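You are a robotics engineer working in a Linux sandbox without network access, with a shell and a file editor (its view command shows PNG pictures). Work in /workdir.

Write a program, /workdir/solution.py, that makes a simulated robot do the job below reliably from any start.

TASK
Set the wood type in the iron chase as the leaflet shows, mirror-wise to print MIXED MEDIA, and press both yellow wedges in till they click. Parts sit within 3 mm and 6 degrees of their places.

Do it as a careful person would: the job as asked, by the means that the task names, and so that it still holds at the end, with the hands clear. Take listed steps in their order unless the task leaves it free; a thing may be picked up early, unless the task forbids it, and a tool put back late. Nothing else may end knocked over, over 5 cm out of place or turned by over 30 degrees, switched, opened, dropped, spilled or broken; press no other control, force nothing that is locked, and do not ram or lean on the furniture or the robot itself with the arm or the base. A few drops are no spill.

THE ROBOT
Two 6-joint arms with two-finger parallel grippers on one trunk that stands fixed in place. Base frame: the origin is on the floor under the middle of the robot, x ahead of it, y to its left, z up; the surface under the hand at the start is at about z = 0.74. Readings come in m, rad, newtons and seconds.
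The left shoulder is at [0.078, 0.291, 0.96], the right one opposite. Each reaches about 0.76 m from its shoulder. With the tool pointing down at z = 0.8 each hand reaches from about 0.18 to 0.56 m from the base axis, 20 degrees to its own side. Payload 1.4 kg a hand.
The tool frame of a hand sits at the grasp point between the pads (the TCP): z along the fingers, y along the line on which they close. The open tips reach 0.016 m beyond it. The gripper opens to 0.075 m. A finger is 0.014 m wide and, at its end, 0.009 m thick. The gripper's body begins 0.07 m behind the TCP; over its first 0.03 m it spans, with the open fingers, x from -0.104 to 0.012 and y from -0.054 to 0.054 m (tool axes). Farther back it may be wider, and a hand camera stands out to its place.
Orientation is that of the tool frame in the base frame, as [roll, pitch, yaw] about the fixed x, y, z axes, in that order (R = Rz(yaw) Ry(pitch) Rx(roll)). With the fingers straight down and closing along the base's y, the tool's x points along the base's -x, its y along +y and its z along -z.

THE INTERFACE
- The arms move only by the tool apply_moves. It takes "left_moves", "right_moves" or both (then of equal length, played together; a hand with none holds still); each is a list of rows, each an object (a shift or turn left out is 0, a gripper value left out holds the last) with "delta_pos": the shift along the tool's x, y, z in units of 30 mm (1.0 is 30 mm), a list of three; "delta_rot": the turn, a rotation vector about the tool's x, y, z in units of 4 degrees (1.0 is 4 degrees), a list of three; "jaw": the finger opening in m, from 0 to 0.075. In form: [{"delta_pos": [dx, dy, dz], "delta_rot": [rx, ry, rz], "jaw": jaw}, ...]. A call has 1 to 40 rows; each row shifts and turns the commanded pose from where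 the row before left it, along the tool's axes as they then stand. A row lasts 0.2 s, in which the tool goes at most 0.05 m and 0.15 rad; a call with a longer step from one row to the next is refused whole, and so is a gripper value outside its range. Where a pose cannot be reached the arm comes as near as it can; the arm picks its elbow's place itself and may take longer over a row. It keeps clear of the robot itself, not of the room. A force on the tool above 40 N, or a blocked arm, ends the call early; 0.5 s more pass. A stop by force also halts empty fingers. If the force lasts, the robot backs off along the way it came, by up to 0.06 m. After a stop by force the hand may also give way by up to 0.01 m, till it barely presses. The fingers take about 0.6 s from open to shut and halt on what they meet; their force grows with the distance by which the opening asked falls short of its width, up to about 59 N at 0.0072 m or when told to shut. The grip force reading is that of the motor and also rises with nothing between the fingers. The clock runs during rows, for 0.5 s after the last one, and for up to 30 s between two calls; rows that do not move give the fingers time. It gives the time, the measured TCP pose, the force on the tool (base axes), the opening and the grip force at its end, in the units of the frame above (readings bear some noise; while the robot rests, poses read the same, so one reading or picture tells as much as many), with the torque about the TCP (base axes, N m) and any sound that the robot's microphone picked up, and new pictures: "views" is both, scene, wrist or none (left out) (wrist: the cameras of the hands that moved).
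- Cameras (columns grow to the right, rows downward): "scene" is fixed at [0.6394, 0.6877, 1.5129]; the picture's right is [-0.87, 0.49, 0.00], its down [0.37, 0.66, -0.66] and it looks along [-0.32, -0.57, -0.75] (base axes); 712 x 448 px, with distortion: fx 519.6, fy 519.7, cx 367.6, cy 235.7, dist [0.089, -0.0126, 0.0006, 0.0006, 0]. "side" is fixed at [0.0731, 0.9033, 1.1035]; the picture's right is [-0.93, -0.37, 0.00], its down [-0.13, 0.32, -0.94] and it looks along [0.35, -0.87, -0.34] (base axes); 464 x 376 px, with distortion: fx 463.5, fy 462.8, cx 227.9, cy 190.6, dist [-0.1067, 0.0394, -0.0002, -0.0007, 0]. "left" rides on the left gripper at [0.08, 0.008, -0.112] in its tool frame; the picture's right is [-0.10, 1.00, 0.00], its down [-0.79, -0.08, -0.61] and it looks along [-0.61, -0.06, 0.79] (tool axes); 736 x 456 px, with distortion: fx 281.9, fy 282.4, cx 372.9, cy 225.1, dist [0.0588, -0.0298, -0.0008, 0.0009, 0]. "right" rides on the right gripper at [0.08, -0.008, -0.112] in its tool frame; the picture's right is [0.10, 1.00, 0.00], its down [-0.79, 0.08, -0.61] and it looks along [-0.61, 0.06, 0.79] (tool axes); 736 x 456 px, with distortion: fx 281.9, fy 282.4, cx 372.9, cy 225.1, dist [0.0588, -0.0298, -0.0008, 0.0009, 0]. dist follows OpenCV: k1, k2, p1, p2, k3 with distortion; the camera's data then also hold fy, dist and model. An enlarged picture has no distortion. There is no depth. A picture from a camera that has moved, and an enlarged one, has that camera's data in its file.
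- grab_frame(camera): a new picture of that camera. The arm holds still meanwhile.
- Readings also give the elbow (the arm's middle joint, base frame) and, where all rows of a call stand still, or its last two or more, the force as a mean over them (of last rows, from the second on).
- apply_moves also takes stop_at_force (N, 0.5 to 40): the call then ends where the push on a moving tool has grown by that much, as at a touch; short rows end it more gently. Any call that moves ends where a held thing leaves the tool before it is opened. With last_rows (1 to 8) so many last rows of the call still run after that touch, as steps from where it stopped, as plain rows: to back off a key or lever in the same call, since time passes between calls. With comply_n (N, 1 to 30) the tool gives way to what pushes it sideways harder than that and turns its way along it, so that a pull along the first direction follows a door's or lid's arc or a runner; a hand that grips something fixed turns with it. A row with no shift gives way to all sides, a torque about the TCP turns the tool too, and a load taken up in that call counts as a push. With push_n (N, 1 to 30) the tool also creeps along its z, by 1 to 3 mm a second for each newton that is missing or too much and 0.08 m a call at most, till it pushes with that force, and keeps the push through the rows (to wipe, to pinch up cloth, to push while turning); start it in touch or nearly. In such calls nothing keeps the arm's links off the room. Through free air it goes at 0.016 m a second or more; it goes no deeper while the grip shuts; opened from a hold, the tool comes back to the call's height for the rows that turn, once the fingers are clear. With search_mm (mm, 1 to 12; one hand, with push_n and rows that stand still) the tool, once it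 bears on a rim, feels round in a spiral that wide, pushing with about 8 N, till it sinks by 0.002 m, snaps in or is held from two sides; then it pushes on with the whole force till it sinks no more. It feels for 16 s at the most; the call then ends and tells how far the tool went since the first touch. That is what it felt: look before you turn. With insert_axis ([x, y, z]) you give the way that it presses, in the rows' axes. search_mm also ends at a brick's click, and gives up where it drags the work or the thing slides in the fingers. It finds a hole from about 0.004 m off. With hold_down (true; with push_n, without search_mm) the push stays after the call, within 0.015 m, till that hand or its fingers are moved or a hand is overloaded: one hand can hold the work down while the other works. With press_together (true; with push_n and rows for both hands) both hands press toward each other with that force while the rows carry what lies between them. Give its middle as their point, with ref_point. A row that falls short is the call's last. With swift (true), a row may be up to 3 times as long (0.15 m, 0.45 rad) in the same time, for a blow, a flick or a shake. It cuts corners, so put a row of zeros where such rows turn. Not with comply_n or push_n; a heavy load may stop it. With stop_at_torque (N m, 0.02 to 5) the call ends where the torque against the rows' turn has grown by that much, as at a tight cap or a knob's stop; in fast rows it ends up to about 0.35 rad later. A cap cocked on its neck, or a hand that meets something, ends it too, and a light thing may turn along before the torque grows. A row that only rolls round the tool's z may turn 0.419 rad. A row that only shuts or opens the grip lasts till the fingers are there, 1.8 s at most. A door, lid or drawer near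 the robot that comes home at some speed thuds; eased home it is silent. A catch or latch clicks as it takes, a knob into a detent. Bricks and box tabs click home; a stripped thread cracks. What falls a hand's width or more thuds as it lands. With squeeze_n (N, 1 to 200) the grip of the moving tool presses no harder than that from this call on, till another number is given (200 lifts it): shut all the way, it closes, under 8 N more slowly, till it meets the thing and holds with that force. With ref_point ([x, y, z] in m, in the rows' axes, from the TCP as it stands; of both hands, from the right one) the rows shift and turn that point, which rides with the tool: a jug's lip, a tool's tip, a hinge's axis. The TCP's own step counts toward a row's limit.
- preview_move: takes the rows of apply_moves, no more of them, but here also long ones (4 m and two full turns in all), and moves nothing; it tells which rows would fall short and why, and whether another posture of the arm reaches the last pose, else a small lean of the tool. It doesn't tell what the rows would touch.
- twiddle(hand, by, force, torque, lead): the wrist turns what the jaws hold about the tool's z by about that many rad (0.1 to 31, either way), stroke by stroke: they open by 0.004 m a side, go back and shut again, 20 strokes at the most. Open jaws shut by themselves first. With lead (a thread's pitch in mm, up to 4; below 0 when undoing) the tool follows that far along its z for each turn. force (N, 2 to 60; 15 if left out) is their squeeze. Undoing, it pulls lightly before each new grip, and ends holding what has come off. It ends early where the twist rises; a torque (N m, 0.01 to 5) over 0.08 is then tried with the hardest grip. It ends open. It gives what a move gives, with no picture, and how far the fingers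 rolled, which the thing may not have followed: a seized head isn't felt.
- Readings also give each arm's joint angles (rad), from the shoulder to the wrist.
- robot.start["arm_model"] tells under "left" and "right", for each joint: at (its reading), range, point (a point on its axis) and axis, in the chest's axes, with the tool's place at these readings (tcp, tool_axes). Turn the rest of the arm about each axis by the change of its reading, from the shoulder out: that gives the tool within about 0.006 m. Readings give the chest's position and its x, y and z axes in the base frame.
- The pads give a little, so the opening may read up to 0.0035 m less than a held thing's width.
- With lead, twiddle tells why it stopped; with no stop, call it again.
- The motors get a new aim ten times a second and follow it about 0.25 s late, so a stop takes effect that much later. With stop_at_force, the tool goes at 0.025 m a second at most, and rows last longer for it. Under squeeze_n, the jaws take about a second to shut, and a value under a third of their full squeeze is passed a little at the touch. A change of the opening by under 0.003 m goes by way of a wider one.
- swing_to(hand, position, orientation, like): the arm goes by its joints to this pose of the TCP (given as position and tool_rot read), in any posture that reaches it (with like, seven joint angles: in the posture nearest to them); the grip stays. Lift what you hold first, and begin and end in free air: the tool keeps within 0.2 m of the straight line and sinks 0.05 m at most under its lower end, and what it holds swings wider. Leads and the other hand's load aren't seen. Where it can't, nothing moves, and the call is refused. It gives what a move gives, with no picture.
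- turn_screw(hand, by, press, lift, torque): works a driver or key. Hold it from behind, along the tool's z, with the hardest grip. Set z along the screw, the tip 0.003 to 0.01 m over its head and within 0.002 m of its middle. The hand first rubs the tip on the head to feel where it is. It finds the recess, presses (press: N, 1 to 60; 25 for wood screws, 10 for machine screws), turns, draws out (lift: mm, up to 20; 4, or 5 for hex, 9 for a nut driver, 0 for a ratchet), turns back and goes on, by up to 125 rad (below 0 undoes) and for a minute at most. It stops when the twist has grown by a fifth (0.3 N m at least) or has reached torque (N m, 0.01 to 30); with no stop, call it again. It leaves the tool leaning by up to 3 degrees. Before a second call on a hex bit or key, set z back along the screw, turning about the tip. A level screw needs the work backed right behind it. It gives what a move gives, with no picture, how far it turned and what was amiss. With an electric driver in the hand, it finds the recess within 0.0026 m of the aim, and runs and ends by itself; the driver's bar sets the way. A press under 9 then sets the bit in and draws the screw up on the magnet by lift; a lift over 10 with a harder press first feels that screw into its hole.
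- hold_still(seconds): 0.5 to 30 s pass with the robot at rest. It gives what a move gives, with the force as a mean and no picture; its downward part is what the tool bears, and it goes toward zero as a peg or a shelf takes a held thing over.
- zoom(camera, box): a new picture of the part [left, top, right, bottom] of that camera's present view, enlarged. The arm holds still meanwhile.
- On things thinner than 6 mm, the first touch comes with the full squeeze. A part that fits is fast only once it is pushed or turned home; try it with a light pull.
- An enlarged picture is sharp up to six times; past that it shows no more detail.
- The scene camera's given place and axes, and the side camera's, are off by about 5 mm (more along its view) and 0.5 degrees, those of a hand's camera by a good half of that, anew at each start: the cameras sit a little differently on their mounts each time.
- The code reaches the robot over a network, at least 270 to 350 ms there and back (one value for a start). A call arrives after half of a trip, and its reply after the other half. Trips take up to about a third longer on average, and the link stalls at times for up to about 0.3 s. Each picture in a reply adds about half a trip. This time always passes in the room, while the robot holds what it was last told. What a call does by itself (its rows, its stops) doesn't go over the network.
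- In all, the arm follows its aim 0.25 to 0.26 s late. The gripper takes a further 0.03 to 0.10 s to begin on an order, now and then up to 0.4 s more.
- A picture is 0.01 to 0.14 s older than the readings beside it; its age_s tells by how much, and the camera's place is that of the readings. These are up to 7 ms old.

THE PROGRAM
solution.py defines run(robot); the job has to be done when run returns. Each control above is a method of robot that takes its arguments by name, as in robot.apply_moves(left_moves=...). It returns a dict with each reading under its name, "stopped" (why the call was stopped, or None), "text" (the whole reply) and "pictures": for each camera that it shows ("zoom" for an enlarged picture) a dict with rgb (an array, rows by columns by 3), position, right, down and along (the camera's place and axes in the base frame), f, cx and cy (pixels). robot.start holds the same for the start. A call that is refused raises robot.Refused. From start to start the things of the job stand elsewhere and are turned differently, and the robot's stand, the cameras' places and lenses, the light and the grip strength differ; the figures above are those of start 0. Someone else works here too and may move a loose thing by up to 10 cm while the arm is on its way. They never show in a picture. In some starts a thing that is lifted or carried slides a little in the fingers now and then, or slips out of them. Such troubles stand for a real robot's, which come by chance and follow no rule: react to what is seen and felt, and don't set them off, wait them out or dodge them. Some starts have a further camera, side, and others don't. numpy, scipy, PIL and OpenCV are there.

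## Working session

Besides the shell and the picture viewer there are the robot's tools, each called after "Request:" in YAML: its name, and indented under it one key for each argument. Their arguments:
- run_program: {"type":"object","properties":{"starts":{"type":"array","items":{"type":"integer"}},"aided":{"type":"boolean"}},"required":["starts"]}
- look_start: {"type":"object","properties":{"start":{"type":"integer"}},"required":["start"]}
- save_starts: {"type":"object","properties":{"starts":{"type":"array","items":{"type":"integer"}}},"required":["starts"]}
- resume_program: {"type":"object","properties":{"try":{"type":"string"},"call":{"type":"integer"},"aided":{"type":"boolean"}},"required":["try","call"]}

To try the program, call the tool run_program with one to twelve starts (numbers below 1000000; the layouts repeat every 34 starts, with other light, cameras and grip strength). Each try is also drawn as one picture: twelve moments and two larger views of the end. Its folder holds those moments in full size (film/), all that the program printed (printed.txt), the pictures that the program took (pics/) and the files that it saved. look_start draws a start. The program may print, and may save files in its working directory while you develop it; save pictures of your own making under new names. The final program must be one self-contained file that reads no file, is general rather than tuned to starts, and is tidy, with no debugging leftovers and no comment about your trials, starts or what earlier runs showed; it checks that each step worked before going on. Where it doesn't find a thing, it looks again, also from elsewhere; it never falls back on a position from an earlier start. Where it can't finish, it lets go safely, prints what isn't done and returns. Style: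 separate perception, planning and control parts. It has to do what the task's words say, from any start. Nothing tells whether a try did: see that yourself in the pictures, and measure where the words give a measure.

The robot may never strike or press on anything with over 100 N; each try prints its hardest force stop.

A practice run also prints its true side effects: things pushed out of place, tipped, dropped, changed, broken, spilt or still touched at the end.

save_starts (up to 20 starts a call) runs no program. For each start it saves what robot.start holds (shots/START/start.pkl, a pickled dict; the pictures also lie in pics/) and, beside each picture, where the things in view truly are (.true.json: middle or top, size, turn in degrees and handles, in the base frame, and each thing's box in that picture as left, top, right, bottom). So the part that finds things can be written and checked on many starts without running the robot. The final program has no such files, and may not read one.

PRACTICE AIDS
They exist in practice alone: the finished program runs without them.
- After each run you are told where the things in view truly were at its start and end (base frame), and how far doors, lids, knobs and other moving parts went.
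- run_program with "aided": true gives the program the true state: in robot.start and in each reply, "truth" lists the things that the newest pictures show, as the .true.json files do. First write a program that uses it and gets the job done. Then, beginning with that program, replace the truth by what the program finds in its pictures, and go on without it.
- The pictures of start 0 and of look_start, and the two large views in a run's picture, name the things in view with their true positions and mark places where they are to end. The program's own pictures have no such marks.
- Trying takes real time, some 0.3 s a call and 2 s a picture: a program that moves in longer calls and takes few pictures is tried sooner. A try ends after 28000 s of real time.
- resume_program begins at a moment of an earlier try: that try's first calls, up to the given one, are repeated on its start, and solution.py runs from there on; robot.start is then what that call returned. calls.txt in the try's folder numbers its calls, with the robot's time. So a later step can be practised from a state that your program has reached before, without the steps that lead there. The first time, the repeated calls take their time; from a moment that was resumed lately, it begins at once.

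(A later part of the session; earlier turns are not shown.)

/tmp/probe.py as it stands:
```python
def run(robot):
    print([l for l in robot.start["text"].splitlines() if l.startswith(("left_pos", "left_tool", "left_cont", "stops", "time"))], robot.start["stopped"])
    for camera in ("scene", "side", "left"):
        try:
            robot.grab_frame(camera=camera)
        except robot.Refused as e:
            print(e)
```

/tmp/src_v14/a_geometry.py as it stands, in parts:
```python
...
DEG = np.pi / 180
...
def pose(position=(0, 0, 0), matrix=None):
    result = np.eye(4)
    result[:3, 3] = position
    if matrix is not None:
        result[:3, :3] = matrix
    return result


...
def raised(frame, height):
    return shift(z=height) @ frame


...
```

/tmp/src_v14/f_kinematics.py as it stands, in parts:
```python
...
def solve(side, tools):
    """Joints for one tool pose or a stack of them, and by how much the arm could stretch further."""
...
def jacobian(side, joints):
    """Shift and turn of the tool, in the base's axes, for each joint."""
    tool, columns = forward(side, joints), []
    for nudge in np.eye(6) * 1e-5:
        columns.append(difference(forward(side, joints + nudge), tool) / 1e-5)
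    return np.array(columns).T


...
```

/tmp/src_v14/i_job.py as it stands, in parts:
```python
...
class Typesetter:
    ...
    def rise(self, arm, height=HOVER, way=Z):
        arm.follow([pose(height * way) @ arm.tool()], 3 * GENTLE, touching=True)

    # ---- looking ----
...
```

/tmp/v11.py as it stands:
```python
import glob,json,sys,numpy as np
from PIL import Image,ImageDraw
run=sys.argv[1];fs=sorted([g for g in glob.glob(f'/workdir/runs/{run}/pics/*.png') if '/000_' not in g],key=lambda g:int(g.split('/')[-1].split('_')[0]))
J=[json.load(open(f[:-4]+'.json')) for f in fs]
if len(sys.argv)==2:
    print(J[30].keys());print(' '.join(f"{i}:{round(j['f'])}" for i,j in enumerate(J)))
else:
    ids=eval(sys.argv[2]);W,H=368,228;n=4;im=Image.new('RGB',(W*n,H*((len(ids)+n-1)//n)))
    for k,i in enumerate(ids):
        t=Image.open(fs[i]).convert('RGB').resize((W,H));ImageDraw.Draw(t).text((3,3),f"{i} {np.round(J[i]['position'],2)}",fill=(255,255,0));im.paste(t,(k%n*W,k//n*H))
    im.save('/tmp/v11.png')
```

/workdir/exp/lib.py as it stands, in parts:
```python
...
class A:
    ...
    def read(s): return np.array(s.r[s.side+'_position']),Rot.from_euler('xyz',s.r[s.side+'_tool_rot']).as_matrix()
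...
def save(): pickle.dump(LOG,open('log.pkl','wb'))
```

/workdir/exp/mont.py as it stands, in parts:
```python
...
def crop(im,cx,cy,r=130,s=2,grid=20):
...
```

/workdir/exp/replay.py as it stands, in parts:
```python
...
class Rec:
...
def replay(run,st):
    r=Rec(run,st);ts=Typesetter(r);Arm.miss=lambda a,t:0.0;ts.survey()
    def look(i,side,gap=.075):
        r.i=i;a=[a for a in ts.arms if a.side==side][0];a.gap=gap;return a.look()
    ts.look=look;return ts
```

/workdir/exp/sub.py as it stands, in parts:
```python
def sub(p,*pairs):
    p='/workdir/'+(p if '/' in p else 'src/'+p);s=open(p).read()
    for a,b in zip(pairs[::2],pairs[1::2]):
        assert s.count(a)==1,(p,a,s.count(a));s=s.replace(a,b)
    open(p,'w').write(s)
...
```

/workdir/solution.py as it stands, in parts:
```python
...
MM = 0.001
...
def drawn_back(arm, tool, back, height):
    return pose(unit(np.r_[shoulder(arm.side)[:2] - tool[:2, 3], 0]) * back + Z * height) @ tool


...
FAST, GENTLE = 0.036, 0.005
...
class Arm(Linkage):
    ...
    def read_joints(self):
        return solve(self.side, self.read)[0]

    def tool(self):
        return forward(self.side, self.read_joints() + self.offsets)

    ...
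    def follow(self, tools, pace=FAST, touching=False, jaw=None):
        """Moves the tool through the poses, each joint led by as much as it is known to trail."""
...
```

Request:
resume_program:
  try: "061_start3540"
  call: 202

```text
start 3540: the program ran to its end; ended at 448 s after 3 calls; force stops 1, the hardest at 40 N; side effects: wt reglet is still touched; picture: runs/065_start3540/film.png
truly, at the start (base frame, m): iron chase middle [0.415, 0.005, 0.754], turned 88.0 degrees; letter m block middle [0.489, 0.392, 0.758], turned -103.0 degrees; letter i block middle [0.504, -0.326, 0.758], turned 39.0 degrees; letter x block middle [0.371, 0.171, 0.758], turned -96.0 degrees; letter e block middle [0.553, -0.074, 0.758], turned -85.0 degrees; letter d block middle [0.584, 0.36, 0.758], turned -17.0 degrees; red diamond block middle [0.337, -0.257, 0.758], turned 143.0 degrees; blue star block middle [0.308, -0.015, 0.752], turned 103.0 degrees; letter m block middle [0.335, 0.357, 0.758], turned 105.0 degrees; letter e block middle [0.517, 0.127, 0.758], turned 15.0 degrees; letter d block middle [0.397, 0.288, 0.758], turned 19.0 degrees; letter i block middle [0.607, -0.132, 0.758], turned -141.0 degrees; letter a block middle [0.593, 0.285, 0.758], turned -105.0 degrees; spacing bar middle [0.589, 0.131, 0.752], turned -91.0 degrees; yellow wedge middle [0.632, 0.171, 0.756], turned -54.0 degrees; yellow wedge middle [0.557, -0.315, 0.756], turned 94.0 degrees
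truly, at the end (base frame, m): iron chase middle [0.415, 0.005, 0.754], turned 88.0 degrees; letter m block middle [0.489, 0.392, 0.758], turned -104.0 degrees; letter i block middle [0.387, 0.055, 0.763], turned 88.0 degrees; letter x block middle [0.387, 0.032, 0.763], turned -92.0 degrees; letter e block middle [0.553, -0.074, 0.758], turned -85.0 degrees; letter d block middle [0.584, 0.36, 0.758], turned -17.0 degrees; red diamond block middle [0.384, -0.053, 0.763], turned -92.0 degrees; blue star block middle [0.308, -0.015, 0.752], turned 103.0 degrees; letter m block middle [0.389, 0.082, 0.763], turned 88.0 degrees; letter e block middle [0.386, 0.005, 0.763], turned 88.0 degrees; letter d block middle [0.385, -0.022, 0.763], turned 88.0 degrees; letter i block middle [0.607, -0.132, 0.758], turned -141.0 degrees; letter a block middle [0.593, 0.285, 0.758], turned -105.0 degrees; spacing bar middle [0.422, 0.005, 0.757], turned -93.0 degrees; yellow wedge middle [0.632, 0.171, 0.756], turned -54.0 degrees; yellow wedge middle [0.557, -0.315, 0.756], turned 93.0 degrees
['time_s: 446.7', 'left_position: [0.4331, -0.0111, 0.7773]', 'left_tool_rot: [-3.128, 0.344, 3.084]', 'left_contact_force: [3.7, -3.0, 0.8]', 'stops so far: 1, the hardest at 40 N'] None
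```

```bash
cd /workdir && cp /tmp/solution_v14.py solution.py && d=$(ls -dt runs/* | head -1) && echo $d && ls $d/pics | tail -8 && python3 /tmp/v11.py 061_start3540 "[71,72,73,74,75,76,83,84]"
```

```text
runs/065_start3540
236_scene.json
236_scene.png
237_side.json
237_side.png
238_left.json
238_left.png
```

View /tmp/v11.png

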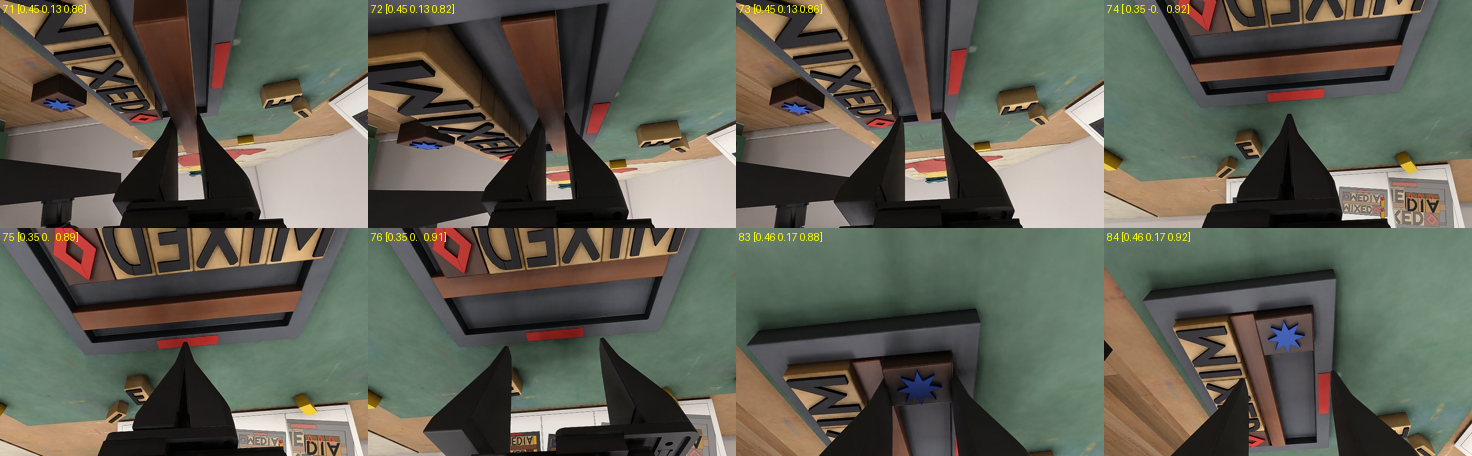

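```bash
cd /workdir && awk '$1>=177 && $1<=194' runs/061_start3540/calls.txt | tr '\n' ';'; python3 /tmp/v11.py 061_start3540 "[68,69,70,71]"; cp /tmp/probe.py solution.py
```

```text
177 396.4 s zoom;178 401.8 s apply_moves;179 406.1 s apply_moves;180 406.4 s zoom;181 408.5 s apply_moves;182 408.8 s zoom;183 411.9 s apply_moves;184 413.4 s apply_moves;185 415.8 s apply_moves;186 416.1 s zoom;187 421.5 s apply_moves;188 421.8 s zoom;189 423.5 s apply_moves;190 424.7 s apply_moves;191 425.9 s apply_moves;192 431.0 s apply_moves;193 431.3 s zoom;194 433.1 s apply_moves;
```

View /tmp/v11.png

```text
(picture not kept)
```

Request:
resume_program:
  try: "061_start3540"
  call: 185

```text
start 3540: the program ran to its end; ended at 412 s after 3 calls; force stops 1, the hardest at 40 N; side effects: wt reglet is still touched; picture: runs/066_start3540/film.png
truly, at the start (base frame, m): iron chase middle [0.415, 0.005, 0.754], turned 88.0 degrees; letter m block middle [0.489, 0.392, 0.758], turned -103.0 degrees; letter i block middle [0.504, -0.326, 0.758], turned 39.0 degrees; letter x block middle [0.371, 0.171, 0.758], turned -96.0 degrees; letter e block middle [0.553, -0.074, 0.758], turned -85.0 degrees; letter d block middle [0.584, 0.36, 0.758], turned -17.0 degrees; red diamond block middle [0.337, -0.257, 0.758], turned 143.0 degrees; blue star block middle [0.308, -0.015, 0.752], turned 103.0 degrees; letter m block middle [0.335, 0.357, 0.758], turned 105.0 degrees; letter e block middle [0.517, 0.127, 0.758], turned 15.0 degrees; letter d block middle [0.397, 0.288, 0.758], turned 19.0 degrees; letter i block middle [0.607, -0.132, 0.758], turned -141.0 degrees; letter a block middle [0.593, 0.285, 0.758], turned -105.0 degrees; spacing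 bar middle [0.589, 0.131, 0.752], turned -91.0 degrees; yellow wedge middle [0.632, 0.171, 0.756], turned -54.0 degrees; yellow wedge middle [0.557, -0.315, 0.756], turned 94.0 degrees
truly, at the end (base frame, m): iron chase middle [0.415, 0.005, 0.754], turned 88.0 degrees; letter m block middle [0.489, 0.392, 0.758], turned -104.0 degrees; letter i block middle [0.387, 0.056, 0.763], turned 88.0 degrees; letter x block middle [0.387, 0.032, 0.763], turned -92.0 degrees; letter e block middle [0.553, -0.074, 0.758], turned -85.0 degrees; letter d block middle [0.584, 0.36, 0.758], turned -17.0 degrees; red diamond block middle [0.384, -0.053, 0.763], turned -92.0 degrees; blue star block middle [0.308, -0.015, 0.752], turned 103.0 degrees; letter m block middle [0.389, 0.082, 0.763], turned 88.0 degrees; letter e block middle [0.386, 0.005, 0.763], turned 88.0 degrees; letter d block middle [0.385, -0.022, 0.763], turned 88.0 degrees; letter i block middle [0.607, -0.132, 0.758], turned -141.0 degrees; letter a block middle [0.593, 0.285, 0.758], turned -105.0 degrees; spacing bar middle [0.584, 0.131, 0.758], turned -92.0 degrees; yellow wedge middle [0.632, 0.171, 0.756], turned -54.0 degrees; yellow wedge middle [0.557, -0.315, 0.756], turned 93.0 degrees
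['time_s: 410.7', 'left_position: [0.5984, 0.1297, 0.7828]', 'left_tool_rot: [3.054, 0.576, 1.461]', 'left_contact_force: [-3.4, 0.0, 1.4]', 'stops so far: 1, the hardest at 40 N'] stopped in row 8 (left hand): the force on the tool passed its limit at 40 N (the readings are from after the stop); the commanded pose is now the measured one
```

```bash
cd /workdir && cp /tmp/solution_v14.py solution.py && d=$(ls -dt runs/* | head -1) && echo $d && ls $d/pics | tail -6
```

```text
runs/066_start3540
218_scene.json
218_scene.png
219_side.json
219_side.png
220_left.json
220_left.png
```

```bash
cd /workdir && export OMP_NUM_THREADS=1 && python3 - <<'EOF'
exec(open('/workdir/exp/t0.py').read())
a=Image.open('/workdir/runs/066_start3540/pics/218_scene.png').convert('RGB').crop((60,60,560,436));b=Image.open('/workdir/runs/066_start3540/pics/219_side.png').convert('RGB')
im=Image.new('RGB',(964,376));im.paste(a,(0,0));im.paste(b,(500,0));im.save('/tmp/a.png')
T=pose([0.5984,0.1297,0.7828],Rotation.from_euler('xyz',[3.054,0.576,1.461]).as_matrix())
for h in (-.01,0,.02,.04):
    j,s=solve('left',raised(T,h));J=jacobian('left',j);print(h,j/DEG,'stretch left %.1f mm'%(s*1e3),'N per Nm',np.round(np.linalg.norm(np.linalg.inv(J).T[:3],axis=0),1))
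EOF
```

```text
-0.01 [-12.3  77.4  28.4  64.4 -32.  -79.7] stretch left 4.2 mm N per Nm [ 1.8 15.  30.5 15.8  0.3  2.1]
0 [-12.3  77.2  26.5  66.5 -32.  -79.7] stretch left 3.2 mm N per Nm [ 1.8 17.3 35.1 18.2  0.3  2.1]
0.02 [-12.3  78.7  18.9  72.6 -32.  -79.7] stretch left 0.5 mm N per Nm [ 1.8 42.8 87.5 44.9  0.3  2.1]
0.04 [-12.3  79.   13.8  77.4 -32.  -79.7] stretch left -2.9 mm N per Nm [7.6e+00 2.1e+12 4.3e+12 2.2e+12 1.3e+00 8.8e+00]
```

View /tmp/a.png

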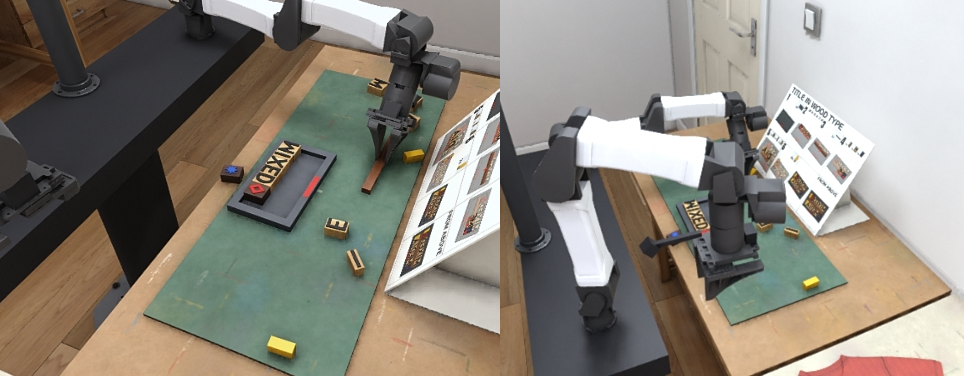

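Request:
save_starts:
  starts: [3540]

```text
shots/3540: start.pkl, pics/000_scene.true.json, pics/000_right.true.json, pics/000_left.true.json, pics/000_side.true.json
```

```bash
cd /workdir && export OMP_NUM_THREADS=1 OPENBLAS_NUM_THREADS=1 && cmp solution.py /tmp/solution_v14.py && cat > /tmp/r2.py <<'EOF'
exec(open('/workdir/exp/replay.py').read())
ts=replay('061_start3540',3540);a=ts.arms[0];print('offsets',a.offsets/DEG)
for i in (68,69,70):
    ts.look(i,'left',.03);T=a.tool();j,s=solve('left',T);print(i,'tool',T[:3,3]*1e3,'true elbow %.1f stretch %.1f'%(j[2]/DEG,s*1e3),'read elbow %.1f stretch %.1f'%(a.read_joints()[2]/DEG,solve('left',a.read)[1]*1e3),'| true stretch after lift',[round(solve('left',raised(T,h))[1]*1e3,1) for h in (.02,.03,.046)])
EOF
python3 /tmp/r2.py
```

```text
offsets [ 3.7  0.8 -0.4  3.4 -3.1  0.7]
68 tool [586.4 153.  802.9] true elbow 37.7 stretch 11.2 read elbow 38.1 stretch 11.6 | true stretch after lift [np.float64(7.7), np.float64(5.7), np.float64(2.1)]
69 tool [589.5 155.  782.1] true elbow 33.8 stretch 7.9 read elbow 34.2 stretch 8.2 | true stretch after lift [np.float64(5.2), np.float64(3.6), np.float64(0.7)]
70 tool [579.  158.9 760.3] true elbow 20.8 stretch 1.0 read elbow 21.2 stretch 1.1 | true stretch after lift [np.float64(-0.8), np.float64(-1.9), np.float64(-4.2)]
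```

```bash
cd /workdir && export OMP_NUM_THREADS=1 OPENBLAS_NUM_THREADS=1 && python3 - <<'EOF'
exec(open('/workdir/exp/sub.py').read())
sub('i_job.py','''        arm.follow([pose(height * way) @ arm.tool()], 3 * GENTLE, touching=True)
''','''        """Lifts the tool; an arm that would come to its full stretch draws back as it does so."""
        tool = pose(height * way) @ arm.tool()
        lacking = max(5 * MM - solve(arm.side, tool)[1], 0)
        arm.follow([drawn_back(arm, tool, lacking, 0)], 3 * GENTLE, touching=True)
''')
EOF
python3 build.py && python3 exp/dry.py 4 && awk 'length>120' solution.py | wc -l && cp solution.py /tmp/solution_v15.py && cp -r src /tmp/src_v15
```

```text
2433 lines
The type is set and both wedges have clicked.
4 rows 2943 calls 325 pics 177 cpu 28
0
```

Request:
run_program:
  starts: [3540,3820,3855,3890,3925,3960]

```text
start 3540: the program ran to its end; ended at 1027 s after 483 calls; force stops 0; side effects: none; picture: runs/068_start3540/film.png
truly, at the start (base frame, m): iron chase middle [0.415, 0.005, 0.754], turned 88.0 degrees; letter m block middle [0.489, 0.392, 0.758], turned -103.0 degrees; letter i block middle [0.504, -0.326, 0.758], turned 39.0 degrees; letter x block middle [0.371, 0.171, 0.758], turned -96.0 degrees; letter e block middle [0.553, -0.074, 0.758], turned -85.0 degrees; letter d block middle [0.584, 0.36, 0.758], turned -17.0 degrees; red diamond block middle [0.337, -0.257, 0.758], turned 143.0 degrees; blue star block middle [0.308, -0.015, 0.752], turned 103.0 degrees; letter m block middle [0.335, 0.357, 0.758], turned 105.0 degrees; letter e block middle [0.517, 0.127, 0.758], turned 15.0 degrees; letter d block middle [0.397, 0.288, 0.758], turned 19.0 degrees; letter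 i block middle [0.607, -0.132, 0.758], turned -141.0 degrees; letter a block middle [0.593, 0.285, 0.758], turned -105.0 degrees; spacing bar middle [0.589, 0.131, 0.752], turned -91.0 degrees; yellow wedge middle [0.632, 0.171, 0.756], turned -54.0 degrees; yellow wedge middle [0.557, -0.315, 0.756], turned 94.0 degrees
truly, at the end (base frame, m): iron chase middle [0.415, 0.005, 0.754], turned 88.0 degrees; letter m block middle [0.446, 0.049, 0.763], turned 88.0 degrees; letter i block middle [0.387, 0.056, 0.763], turned 88.0 degrees; letter x block middle [0.386, 0.032, 0.763], turned -92.0 degrees; letter e block middle [0.445, 0.019, 0.763], turned 88.0 degrees; letter d block middle [0.444, -0.008, 0.763], turned 88.0 degrees; red diamond block middle [0.383, -0.053, 0.763], turned -92.0 degrees; blue star block middle [0.447, 0.082, 0.763], turned 88.0 degrees; letter m block middle [0.388, 0.082, 0.763], turned 88.0 degrees; letter e block middle [0.385, 0.005, 0.763], turned 88.0 degrees; letter d block middle [0.384, -0.022, 0.763], turned 88.0 degrees; letter i block middle [0.443, -0.03, 0.763], turned -92.0 degrees; letter a block middle [0.442, -0.055, 0.763], turned 88.0 degrees; spacing bar middle [0.415, 0.006, 0.757], turned 87.0 degrees; yellow wedge middle [0.441, -0.081, 0.762], turned -91.0 degrees; yellow wedge middle [0.382, -0.079, 0.762], turned 88.0 degrees
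Setback: the spacing bar lies otherwise than thought.
Setback: the spacing bar lies otherwise than thought.
The type is set and both wedges have clicked.

start 3820: the program ran to its end; ended at 1416 s after 576 calls; force stops 0; side effects: none; picture: runs/068_start3820/film.png
truly, at the start (base frame, m): iron chase middle [0.382, 0.05, 0.754], turned -90.0 degrees; letter m block middle [0.562, 0.232, 0.758], turned -7.0 degrees; letter i block middle [0.273, -0.11, 0.756], turned -134.0 degrees; letter x block middle [0.538, 0.285, 0.758], turned 98.0 degrees; letter e block middle [0.347, -0.141, 0.758], turned -96.0 degrees; letter d block middle [0.454, 0.195, 0.758], turned -99.0 degrees; red diamond block middle [0.253, -0.171, 0.752], turned -178.0 degrees; blue star block middle [0.425, -0.355, 0.755], turned -39.0 degrees; letter m block middle [0.404, 0.277, 0.758], turned -160.0 degrees; letter e block middle [0.527, -0.301, 0.758], turned 57.0 degrees; letter d block middle [0.277, 0.119, 0.757], turned -122.0 degrees; letter i block middle [0.348, -0.322, 0.758], turned -149.0 degrees; letter a block middle [0.545, 0.111, 0.758], turned 33.0 degrees; spacing bar middle [0.483, 0.058, 0.752], turned 94.0 degrees; yellow wedge middle [0.548, -0.087, 0.756], turned 142.0 degrees; yellow wedge middle [0.366, -0.101, 0.756], turned -96.0 degrees
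truly, at the end (base frame, m): iron chase middle [0.383, 0.05, 0.754], turned -90.0 degrees; letter m block middle [0.412, -0.026, 0.763], turned -90.0 degrees; letter i block middle [0.353, 0.084, 0.763], turned 90.0 degrees; letter x block middle [0.412, 0.024, 0.763], turned -90.0 degrees; letter e block middle [0.412, 0.051, 0.763], turned -90.0 degrees; letter d block middle [0.412, 0.078, 0.763], turned -90.0 degrees; red diamond block middle [0.412, 0.109, 0.763], turned 90.0 degrees; blue star block middle [0.353, -0.029, 0.763], turned 90.0 degrees; letter m block middle [0.353, 0.005, 0.763], turned -90.0 degrees; letter e block middle [0.353, 0.035, 0.763], turned -90.0 degrees; letter d block middle [0.353, 0.062, 0.763], turned -90.0 degrees; letter i block middle [0.412, 0.0, 0.763], turned -90.0 degrees; letter a block middle [0.353, 0.109, 0.763], turned -90.0 degrees; spacing bar middle [0.383, 0.05, 0.757], turned 90.0 degrees; yellow wedge middle [0.353, 0.135, 0.762], turned -90.0 degrees; yellow wedge middle [0.412, 0.135, 0.763], turned -90.0 degrees
Setback: the yellow wedge does not sit right.
Setback: the fingers do not get around the yellow wedge.
Setback: what seemed a letter A is something else.
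Setback: what seemed a letter A is something else.
Setback: the fingers do not get around the letter A.
The type is set and both wedges have clicked.

start 3855: the program ran to its end; ended at 942 s after 431 calls; force stops 0; side effects: none; picture: runs/068_start3855/film.png
truly, at the start (base frame, m): iron chase middle [0.432, 0.05, 0.754], turned -90.0 degrees; letter m block middle [0.63, 0.12, 0.758], turned -88.0 degrees; letter i block middle [0.41, -0.095, 0.758], turned 106.0 degrees; letter x block middle [0.382, 0.269, 0.758], turned 61.0 degrees; letter e block middle [0.443, -0.277, 0.758], turned -86.0 degrees; letter d block middle [0.454, 0.211, 0.758], turned -97.0 degrees; red diamond block middle [0.61, -0.165, 0.758], turned -14.0 degrees; blue star block middle [0.323, 0.127, 0.756], turned -43.0 degrees; letter m block middle [0.565, 0.325, 0.758], turned 48.0 degrees; letter e block middle [0.349, -0.232, 0.758], turned -102.0 degrees; letter d block middle [0.313, -0.005, 0.755], turned -51.0 degrees; letter i block middle [0.377, -0.32, 0.758], turned 96.0 degrees; letter a block middle [0.458, 0.429, 0.758], turned -50.0 degrees; spacing bar middle [0.538, -0.219, 0.752], turned 87.0 degrees; yellow wedge middle [0.602, -0.092, 0.756], turned 93.0 degrees; yellow wedge middle [0.437, -0.387, 0.75], turned 85.0 degrees
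truly, at the end (base frame, m): iron chase middle [0.433, 0.05, 0.754], turned -90.0 degrees; letter m block middle [0.403, 0.005, 0.763], turned -90.0 degrees; letter i block middle [0.462, 0.0, 0.763], turned 90.0 degrees; letter x block middle [0.462, 0.024, 0.763], turned -90.0 degrees; letter e block middle [0.403, 0.036, 0.763], turned -90.0 degrees; letter d block middle [0.403, 0.062, 0.763], turned -90.0 degrees; red diamond block middle [0.462, 0.109, 0.763], turned 90.0 degrees; blue star block middle [0.403, -0.028, 0.763], turned 90.0 degrees; letter m block middle [0.462, -0.026, 0.763], turned -90.0 degrees; letter e block middle [0.462, 0.051, 0.763], turned -90.0 degrees; letter d block middle [0.462, 0.078, 0.763], turned -90.0 degrees; letter i block middle [0.403, 0.085, 0.763], turned -90.0 degrees; letter a block middle [0.403, 0.11, 0.763], turned -90.0 degrees; spacing bar middle [0.432, 0.049, 0.757], turned 90.0 degrees; yellow wedge middle [0.403, 0.135, 0.762], turned 90.0 degrees; yellow wedge middle [0.462, 0.135, 0.762], turned 90.0 degrees
Setback: the yellow wedge lies otherwise than thought.
The type is set and both wedges have clicked.

start 3890: the program ran to its end; ended at 751 s after 357 calls; force stops 0; side effects: none; picture: runs/068_start3890/film.png
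truly, at the start (base frame, m): iron chase middle [0.354, 0.005, 0.754], turned -180.0 degrees; letter m block middle [0.517, 0.21, 0.758], turned 75.0 degrees; letter i block middle [0.55, -0.364, 0.758], turned 62.0 degrees; letter x block middle [0.332, 0.308, 0.758], turned -51.0 degrees; letter e block middle [0.57, -0.131, 0.758], turned 142.0 degrees; letter d block middle [0.382, 0.15, 0.758], turned 139.0 degrees; red diamond block middle [0.347, -0.23, 0.758], turned 166.0 degrees; blue star block middle [0.467, -0.208, 0.758], turned -90.0 degrees; letter m block middle [0.253, 0.25, 0.752], turned 93.0 degrees; letter e block middle [0.266, -0.162, 0.755], turned -83.0 degrees; letter d block middle [0.583, -0.07, 0.758], turned 18.0 degrees; letter i block middle [0.381, -0.173, 0.758], turned -149.0 degrees; letter a block middle [0.527, 0.286, 0.758], turned -133.0 degrees; spacing bar middle [0.527, 0.0, 0.752], turned -88.0 degrees; yellow wedge middle [0.43, 0.384, 0.756], turned -176.0 degrees; yellow wedge middle [0.455, -0.157, 0.756], turned -38.0 degrees
truly, at the end (base frame, m): iron chase middle [0.354, 0.005, 0.754], turned -180.0 degrees; letter m block middle [0.309, 0.034, 0.763], turned -180.0 degrees; letter i block middle [0.388, 0.034, 0.763], turned 0.0 degrees; letter x block middle [0.328, -0.025, 0.763], turned 0.0 degrees; letter e block middle [0.339, 0.034, 0.763], turned -180.0 degrees; letter d block middle [0.382, -0.025, 0.763], turned 180.0 degrees; red diamond block middle [0.413, -0.025, 0.763], turned 180.0 degrees; blue star block middle [0.275, 0.034, 0.763], turned 0.0 degrees; letter m block middle [0.278, -0.025, 0.763], turned -180.0 degrees; letter e block middle [0.355, -0.025, 0.763], turned 180.0 degrees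; letter d block middle [0.366, 0.034, 0.763], turned -180.0 degrees; letter i block middle [0.304, -0.025, 0.763], turned -180.0 degrees; letter a block middle [0.413, 0.034, 0.763], turned -180.0 degrees; spacing bar middle [0.354, 0.005, 0.757], turned 180.0 degrees; yellow wedge middle [0.439, 0.034, 0.762], turned 180.0 degrees; yellow wedge middle [0.439, -0.025, 0.762], turned 0.0 degrees
Setback: the spacing bar is not where it was.
The type is set and both wedges have clicked.

start 3925: the program ran to its end; ended at 938 s after 448 calls; force stops 0; side effects: none; picture: runs/068_start3925/film.png
truly, at the start (base frame, m): iron chase middle [0.403, -0.076, 0.754], turned -89.0 degrees; letter m block middle [0.566, 0.23, 0.758], turned 180.0 degrees; letter i block middle [0.478, -0.393, 0.758], turned 174.0 degrees; letter x block middle [0.492, 0.293, 0.758], turned 70.0 degrees; letter e block middle [0.508, -0.167, 0.758], turned -123.0 degrees; letter d block middle [0.465, 0.163, 0.758], turned -87.0 degrees; red diamond block middle [0.622, -0.377, 0.758], turned 82.0 degrees; blue star block middle [0.555, -0.41, 0.758], turned -87.0 degrees; letter m block middle [0.365, 0.318, 0.758], turned 163.0 degrees; letter e block middle [0.555, -0.325, 0.758], turned -88.0 degrees; letter d block middle [0.306, 0.168, 0.757], turned -35.0 degrees; letter i block middle [0.31, -0.267, 0.756], turned -84.0 degrees; letter a block middle [0.359, 0.254, 0.758], turned -31.0 degrees; spacing bar middle [0.524, -0.029, 0.752], turned 105.0 degrees; yellow wedge middle [0.393, 0.165, 0.756], turned -155.0 degrees; yellow wedge middle [0.423, -0.439, 0.756], turned -12.0 degrees
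truly, at the end (base frame, m): iron chase middle [0.404, -0.077, 0.754], turned -89.0 degrees; letter m block middle [0.376, -0.122, 0.763], turned -89.0 degrees; letter i block middle [0.374, -0.043, 0.763], turned -89.0 degrees; letter x block middle [0.434, -0.102, 0.763], turned -89.0 degrees; letter e block middle [0.434, -0.075, 0.763], turned -89.0 degrees; letter d block middle [0.433, -0.048, 0.763], turned -89.0 degrees; red diamond block middle [0.432, -0.017, 0.763], turned 91.0 degrees; blue star block middle [0.376, -0.156, 0.763], turned 91.0 degrees; letter m block middle [0.435, -0.152, 0.763], turned -89.0 degrees; letter e block middle [0.375, -0.092, 0.763], turned -89.0 degrees; letter d block middle [0.375, -0.065, 0.763], turned -89.0 degrees; letter i block middle [0.434, -0.126, 0.763], turned 91.0 degrees; letter a block middle [0.374, -0.018, 0.763], turned -89.0 degrees; spacing bar middle [0.404, -0.077, 0.757], turned 91.0 degrees; yellow wedge middle [0.432, 0.009, 0.762], turned 91.0 degrees; yellow wedge middle [0.373, 0.008, 0.762], turned 91.0 degrees
Setback: the letter M is not where it was.
The type is set and both wedges have clicked.

start 3960: the program ran to its end; ended at 1059 s after 453 calls; force stops 0; side effects: none; picture: runs/068_start3960/film.png
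truly, at the start (base frame, m): iron chase middle [0.432, 0.0, 0.754], turned -90.0 degrees; letter m block middle [0.329, 0.106, 0.757], turned 83.0 degrees; letter i block middle [0.586, -0.278, 0.758], turned -165.0 degrees; letter x block middle [0.375, 0.35, 0.758], turned -81.0 degrees; letter e block middle [0.582, -0.17, 0.758], turned 138.0 degrees; letter d block middle [0.574, 0.294, 0.758], turned -179.0 degrees; red diamond block middle [0.325, -0.103, 0.756], turned -80.0 degrees; blue star block middle [0.559, -0.378, 0.758], turned -32.0 degrees; letter m block middle [0.57, 0.229, 0.758], turned -146.0 degrees; letter e block middle [0.635, 0.064, 0.758], turned 176.0 degrees; letter d block middle [0.39, 0.149, 0.758], turned -81.0 degrees; letter i block middle [0.383, -0.378, 0.758], turned 115.0 degrees; letter a block middle [0.375, 0.256, 0.758], turned -108.0 degrees; spacing bar middle [0.561, -0.033, 0.752], turned 97.0 degrees; yellow wedge middle [0.481, 0.213, 0.756], turned 30.0 degrees; yellow wedge middle [0.303, -0.188, 0.748], turned -53.0 degrees
truly, at the end (base frame, m): iron chase middle [0.433, -0.001, 0.754], turned -90.0 degrees; letter m block middle [0.462, -0.076, 0.763], turned -90.0 degrees; letter i block middle [0.404, 0.034, 0.763], turned -90.0 degrees; letter x block middle [0.462, -0.026, 0.763], turned 90.0 degrees; letter e block middle [0.462, 0.001, 0.763], turned -90.0 degrees; letter d block middle [0.403, 0.012, 0.763], turned -90.0 degrees; red diamond block middle [0.462, 0.059, 0.763], turned -90.0 degrees; blue star block middle [0.404, -0.079, 0.763], turned 90.0 degrees; letter m block middle [0.404, -0.045, 0.763], turned -90.0 degrees; letter e block middle [0.403, -0.015, 0.763], turned -90.0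 degrees; letter d block middle [0.462, 0.028, 0.763], turned -90.0 degrees; letter i block middle [0.462, -0.05, 0.763], turned -90.0 degrees; letter a block middle [0.404, 0.059, 0.763], turned -90.0 degrees; spacing bar middle [0.433, -0.001, 0.757], turned 90.0 degrees; yellow wedge middle [0.462, 0.085, 0.762], turned -90.0 degrees; yellow wedge middle [0.403, 0.085, 0.762], turned -90.0 degrees
Setback: the fingers do not get around the yellow wedge.
The type is set and both wedges have clicked.
```

```bash
cd /workdir; cmp solution.py /tmp/solution_v15.py && echo same; wc solution.py; ls runs | tail -8; ls runs/068_start3820; cat runs/068_start3820/printed.txt
```

```text
same
  2433  14811 118679 solution.py
065_start3540
066_start3540
068_start3540
068_start3820
068_start3855
068_start3890
068_start3925
068_start3960
calls.txt
film
film.png
pics
printed.txt
solution.py
Setback: the yellow wedge does not sit right.
Setback: the fingers do not get around the yellow wedge.
Setback: what seemed a letter A is something else.
Setback: what seemed a letter A is something else.
Setback: the fingers do not get around the letter A.
The type is set and both wedges have clicked.
```

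View /workdir/runs/068_start3820/film.png

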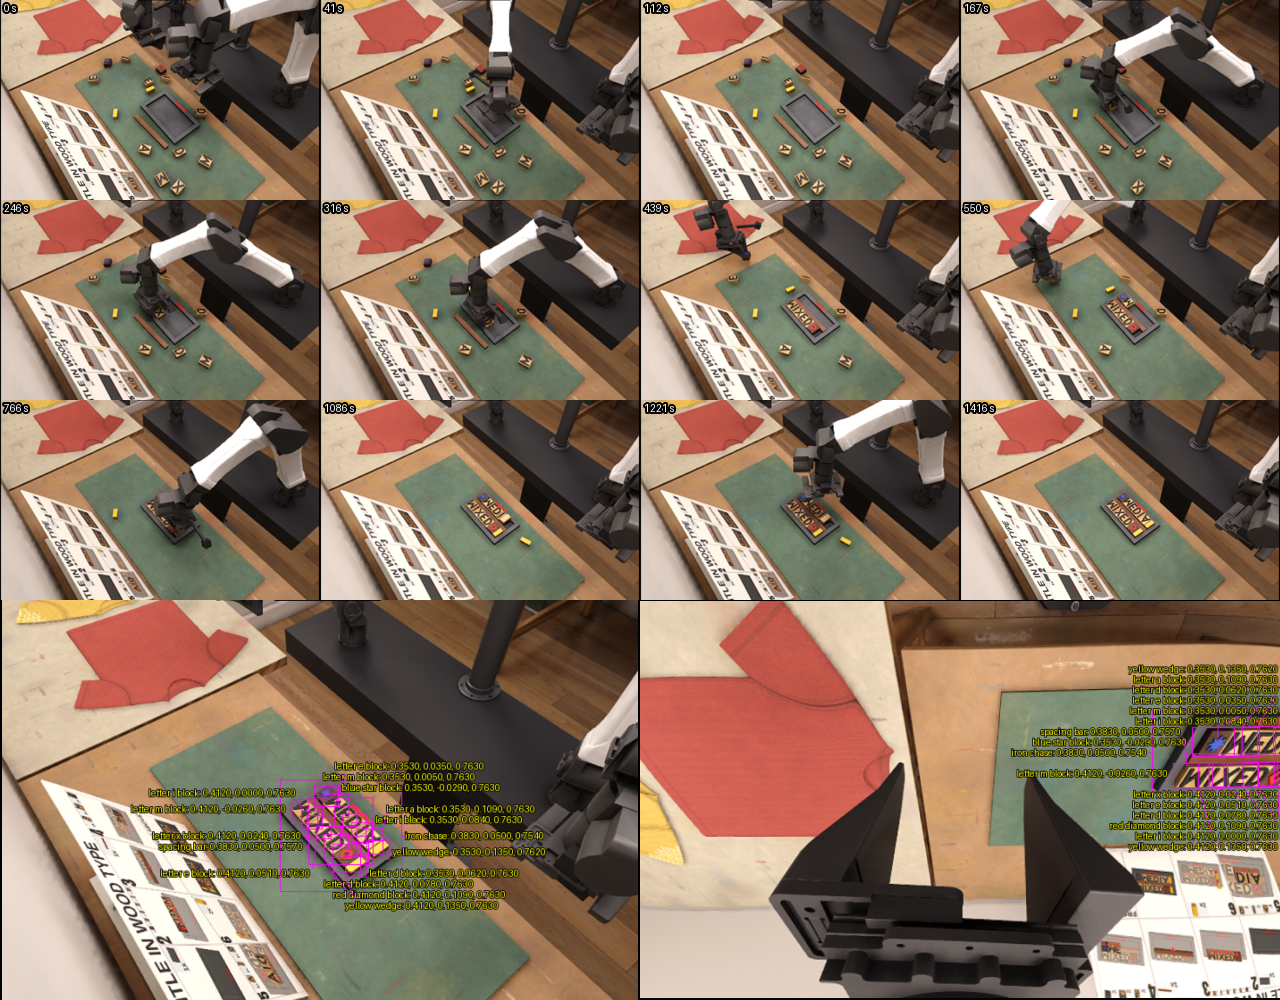

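```bash
cd /workdir; ls runs/068_start3820/film; ls runs/068_start3820/pics | wc -l; wc -l runs/068_start3820/calls.txt; grep -n -i -E "click|thud|sound|stop" runs/068_start3820/calls.txt | head -40; head -5 runs/068_start3820/calls.txt | cut -c1-300; cat /tmp/v11.py
```

```text
00_0s.png
01_41s.png
02_112s.png
03_167s.png
04_246s.png
05_316s.png
06_439s.png
07_550s.png
08_766s.png
09_1086s.png
10_1221s.png
11_1416s.png
416
576 runs/068_start3820/calls.txt
1 2.8 s apply_moves
2 5.4 s apply_moves
3 6.7 s apply_moves
4 7.0 s grab_frame
5 7.6 s zoom
import glob,json,sys,numpy as np
from PIL import Image,ImageDraw
run=sys.argv[1];fs=sorted([g for g in glob.glob(f'/workdir/runs/{run}/pics/*.png') if '/000_' not in g],key=lambda g:int(g.split('/')[-1].split('_')[0]))
J=[json.load(open(f[:-4]+'.json')) for f in fs]
if len(sys.argv)==2:
    print(J[30].keys());print(' '.join(f"{i}:{round(j['f'])}" for i,j in enumerate(J)))
else:
    ids=eval(sys.argv[2]);W,H=368,228;n=4;im=Image.new('RGB',(W*n,H*((len(ids)+n-1)//n)))
        t=Image.open(fs[i]).convert('RGB').resize((W,H));ImageDraw.Draw(t).text((3,3),f"{i} {np.round(J[i]['position'],2)}",fill=(255,255,0));im.paste(t,(k%n*W,k//n*H))
    im.save('/tmp/v11.png')
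```

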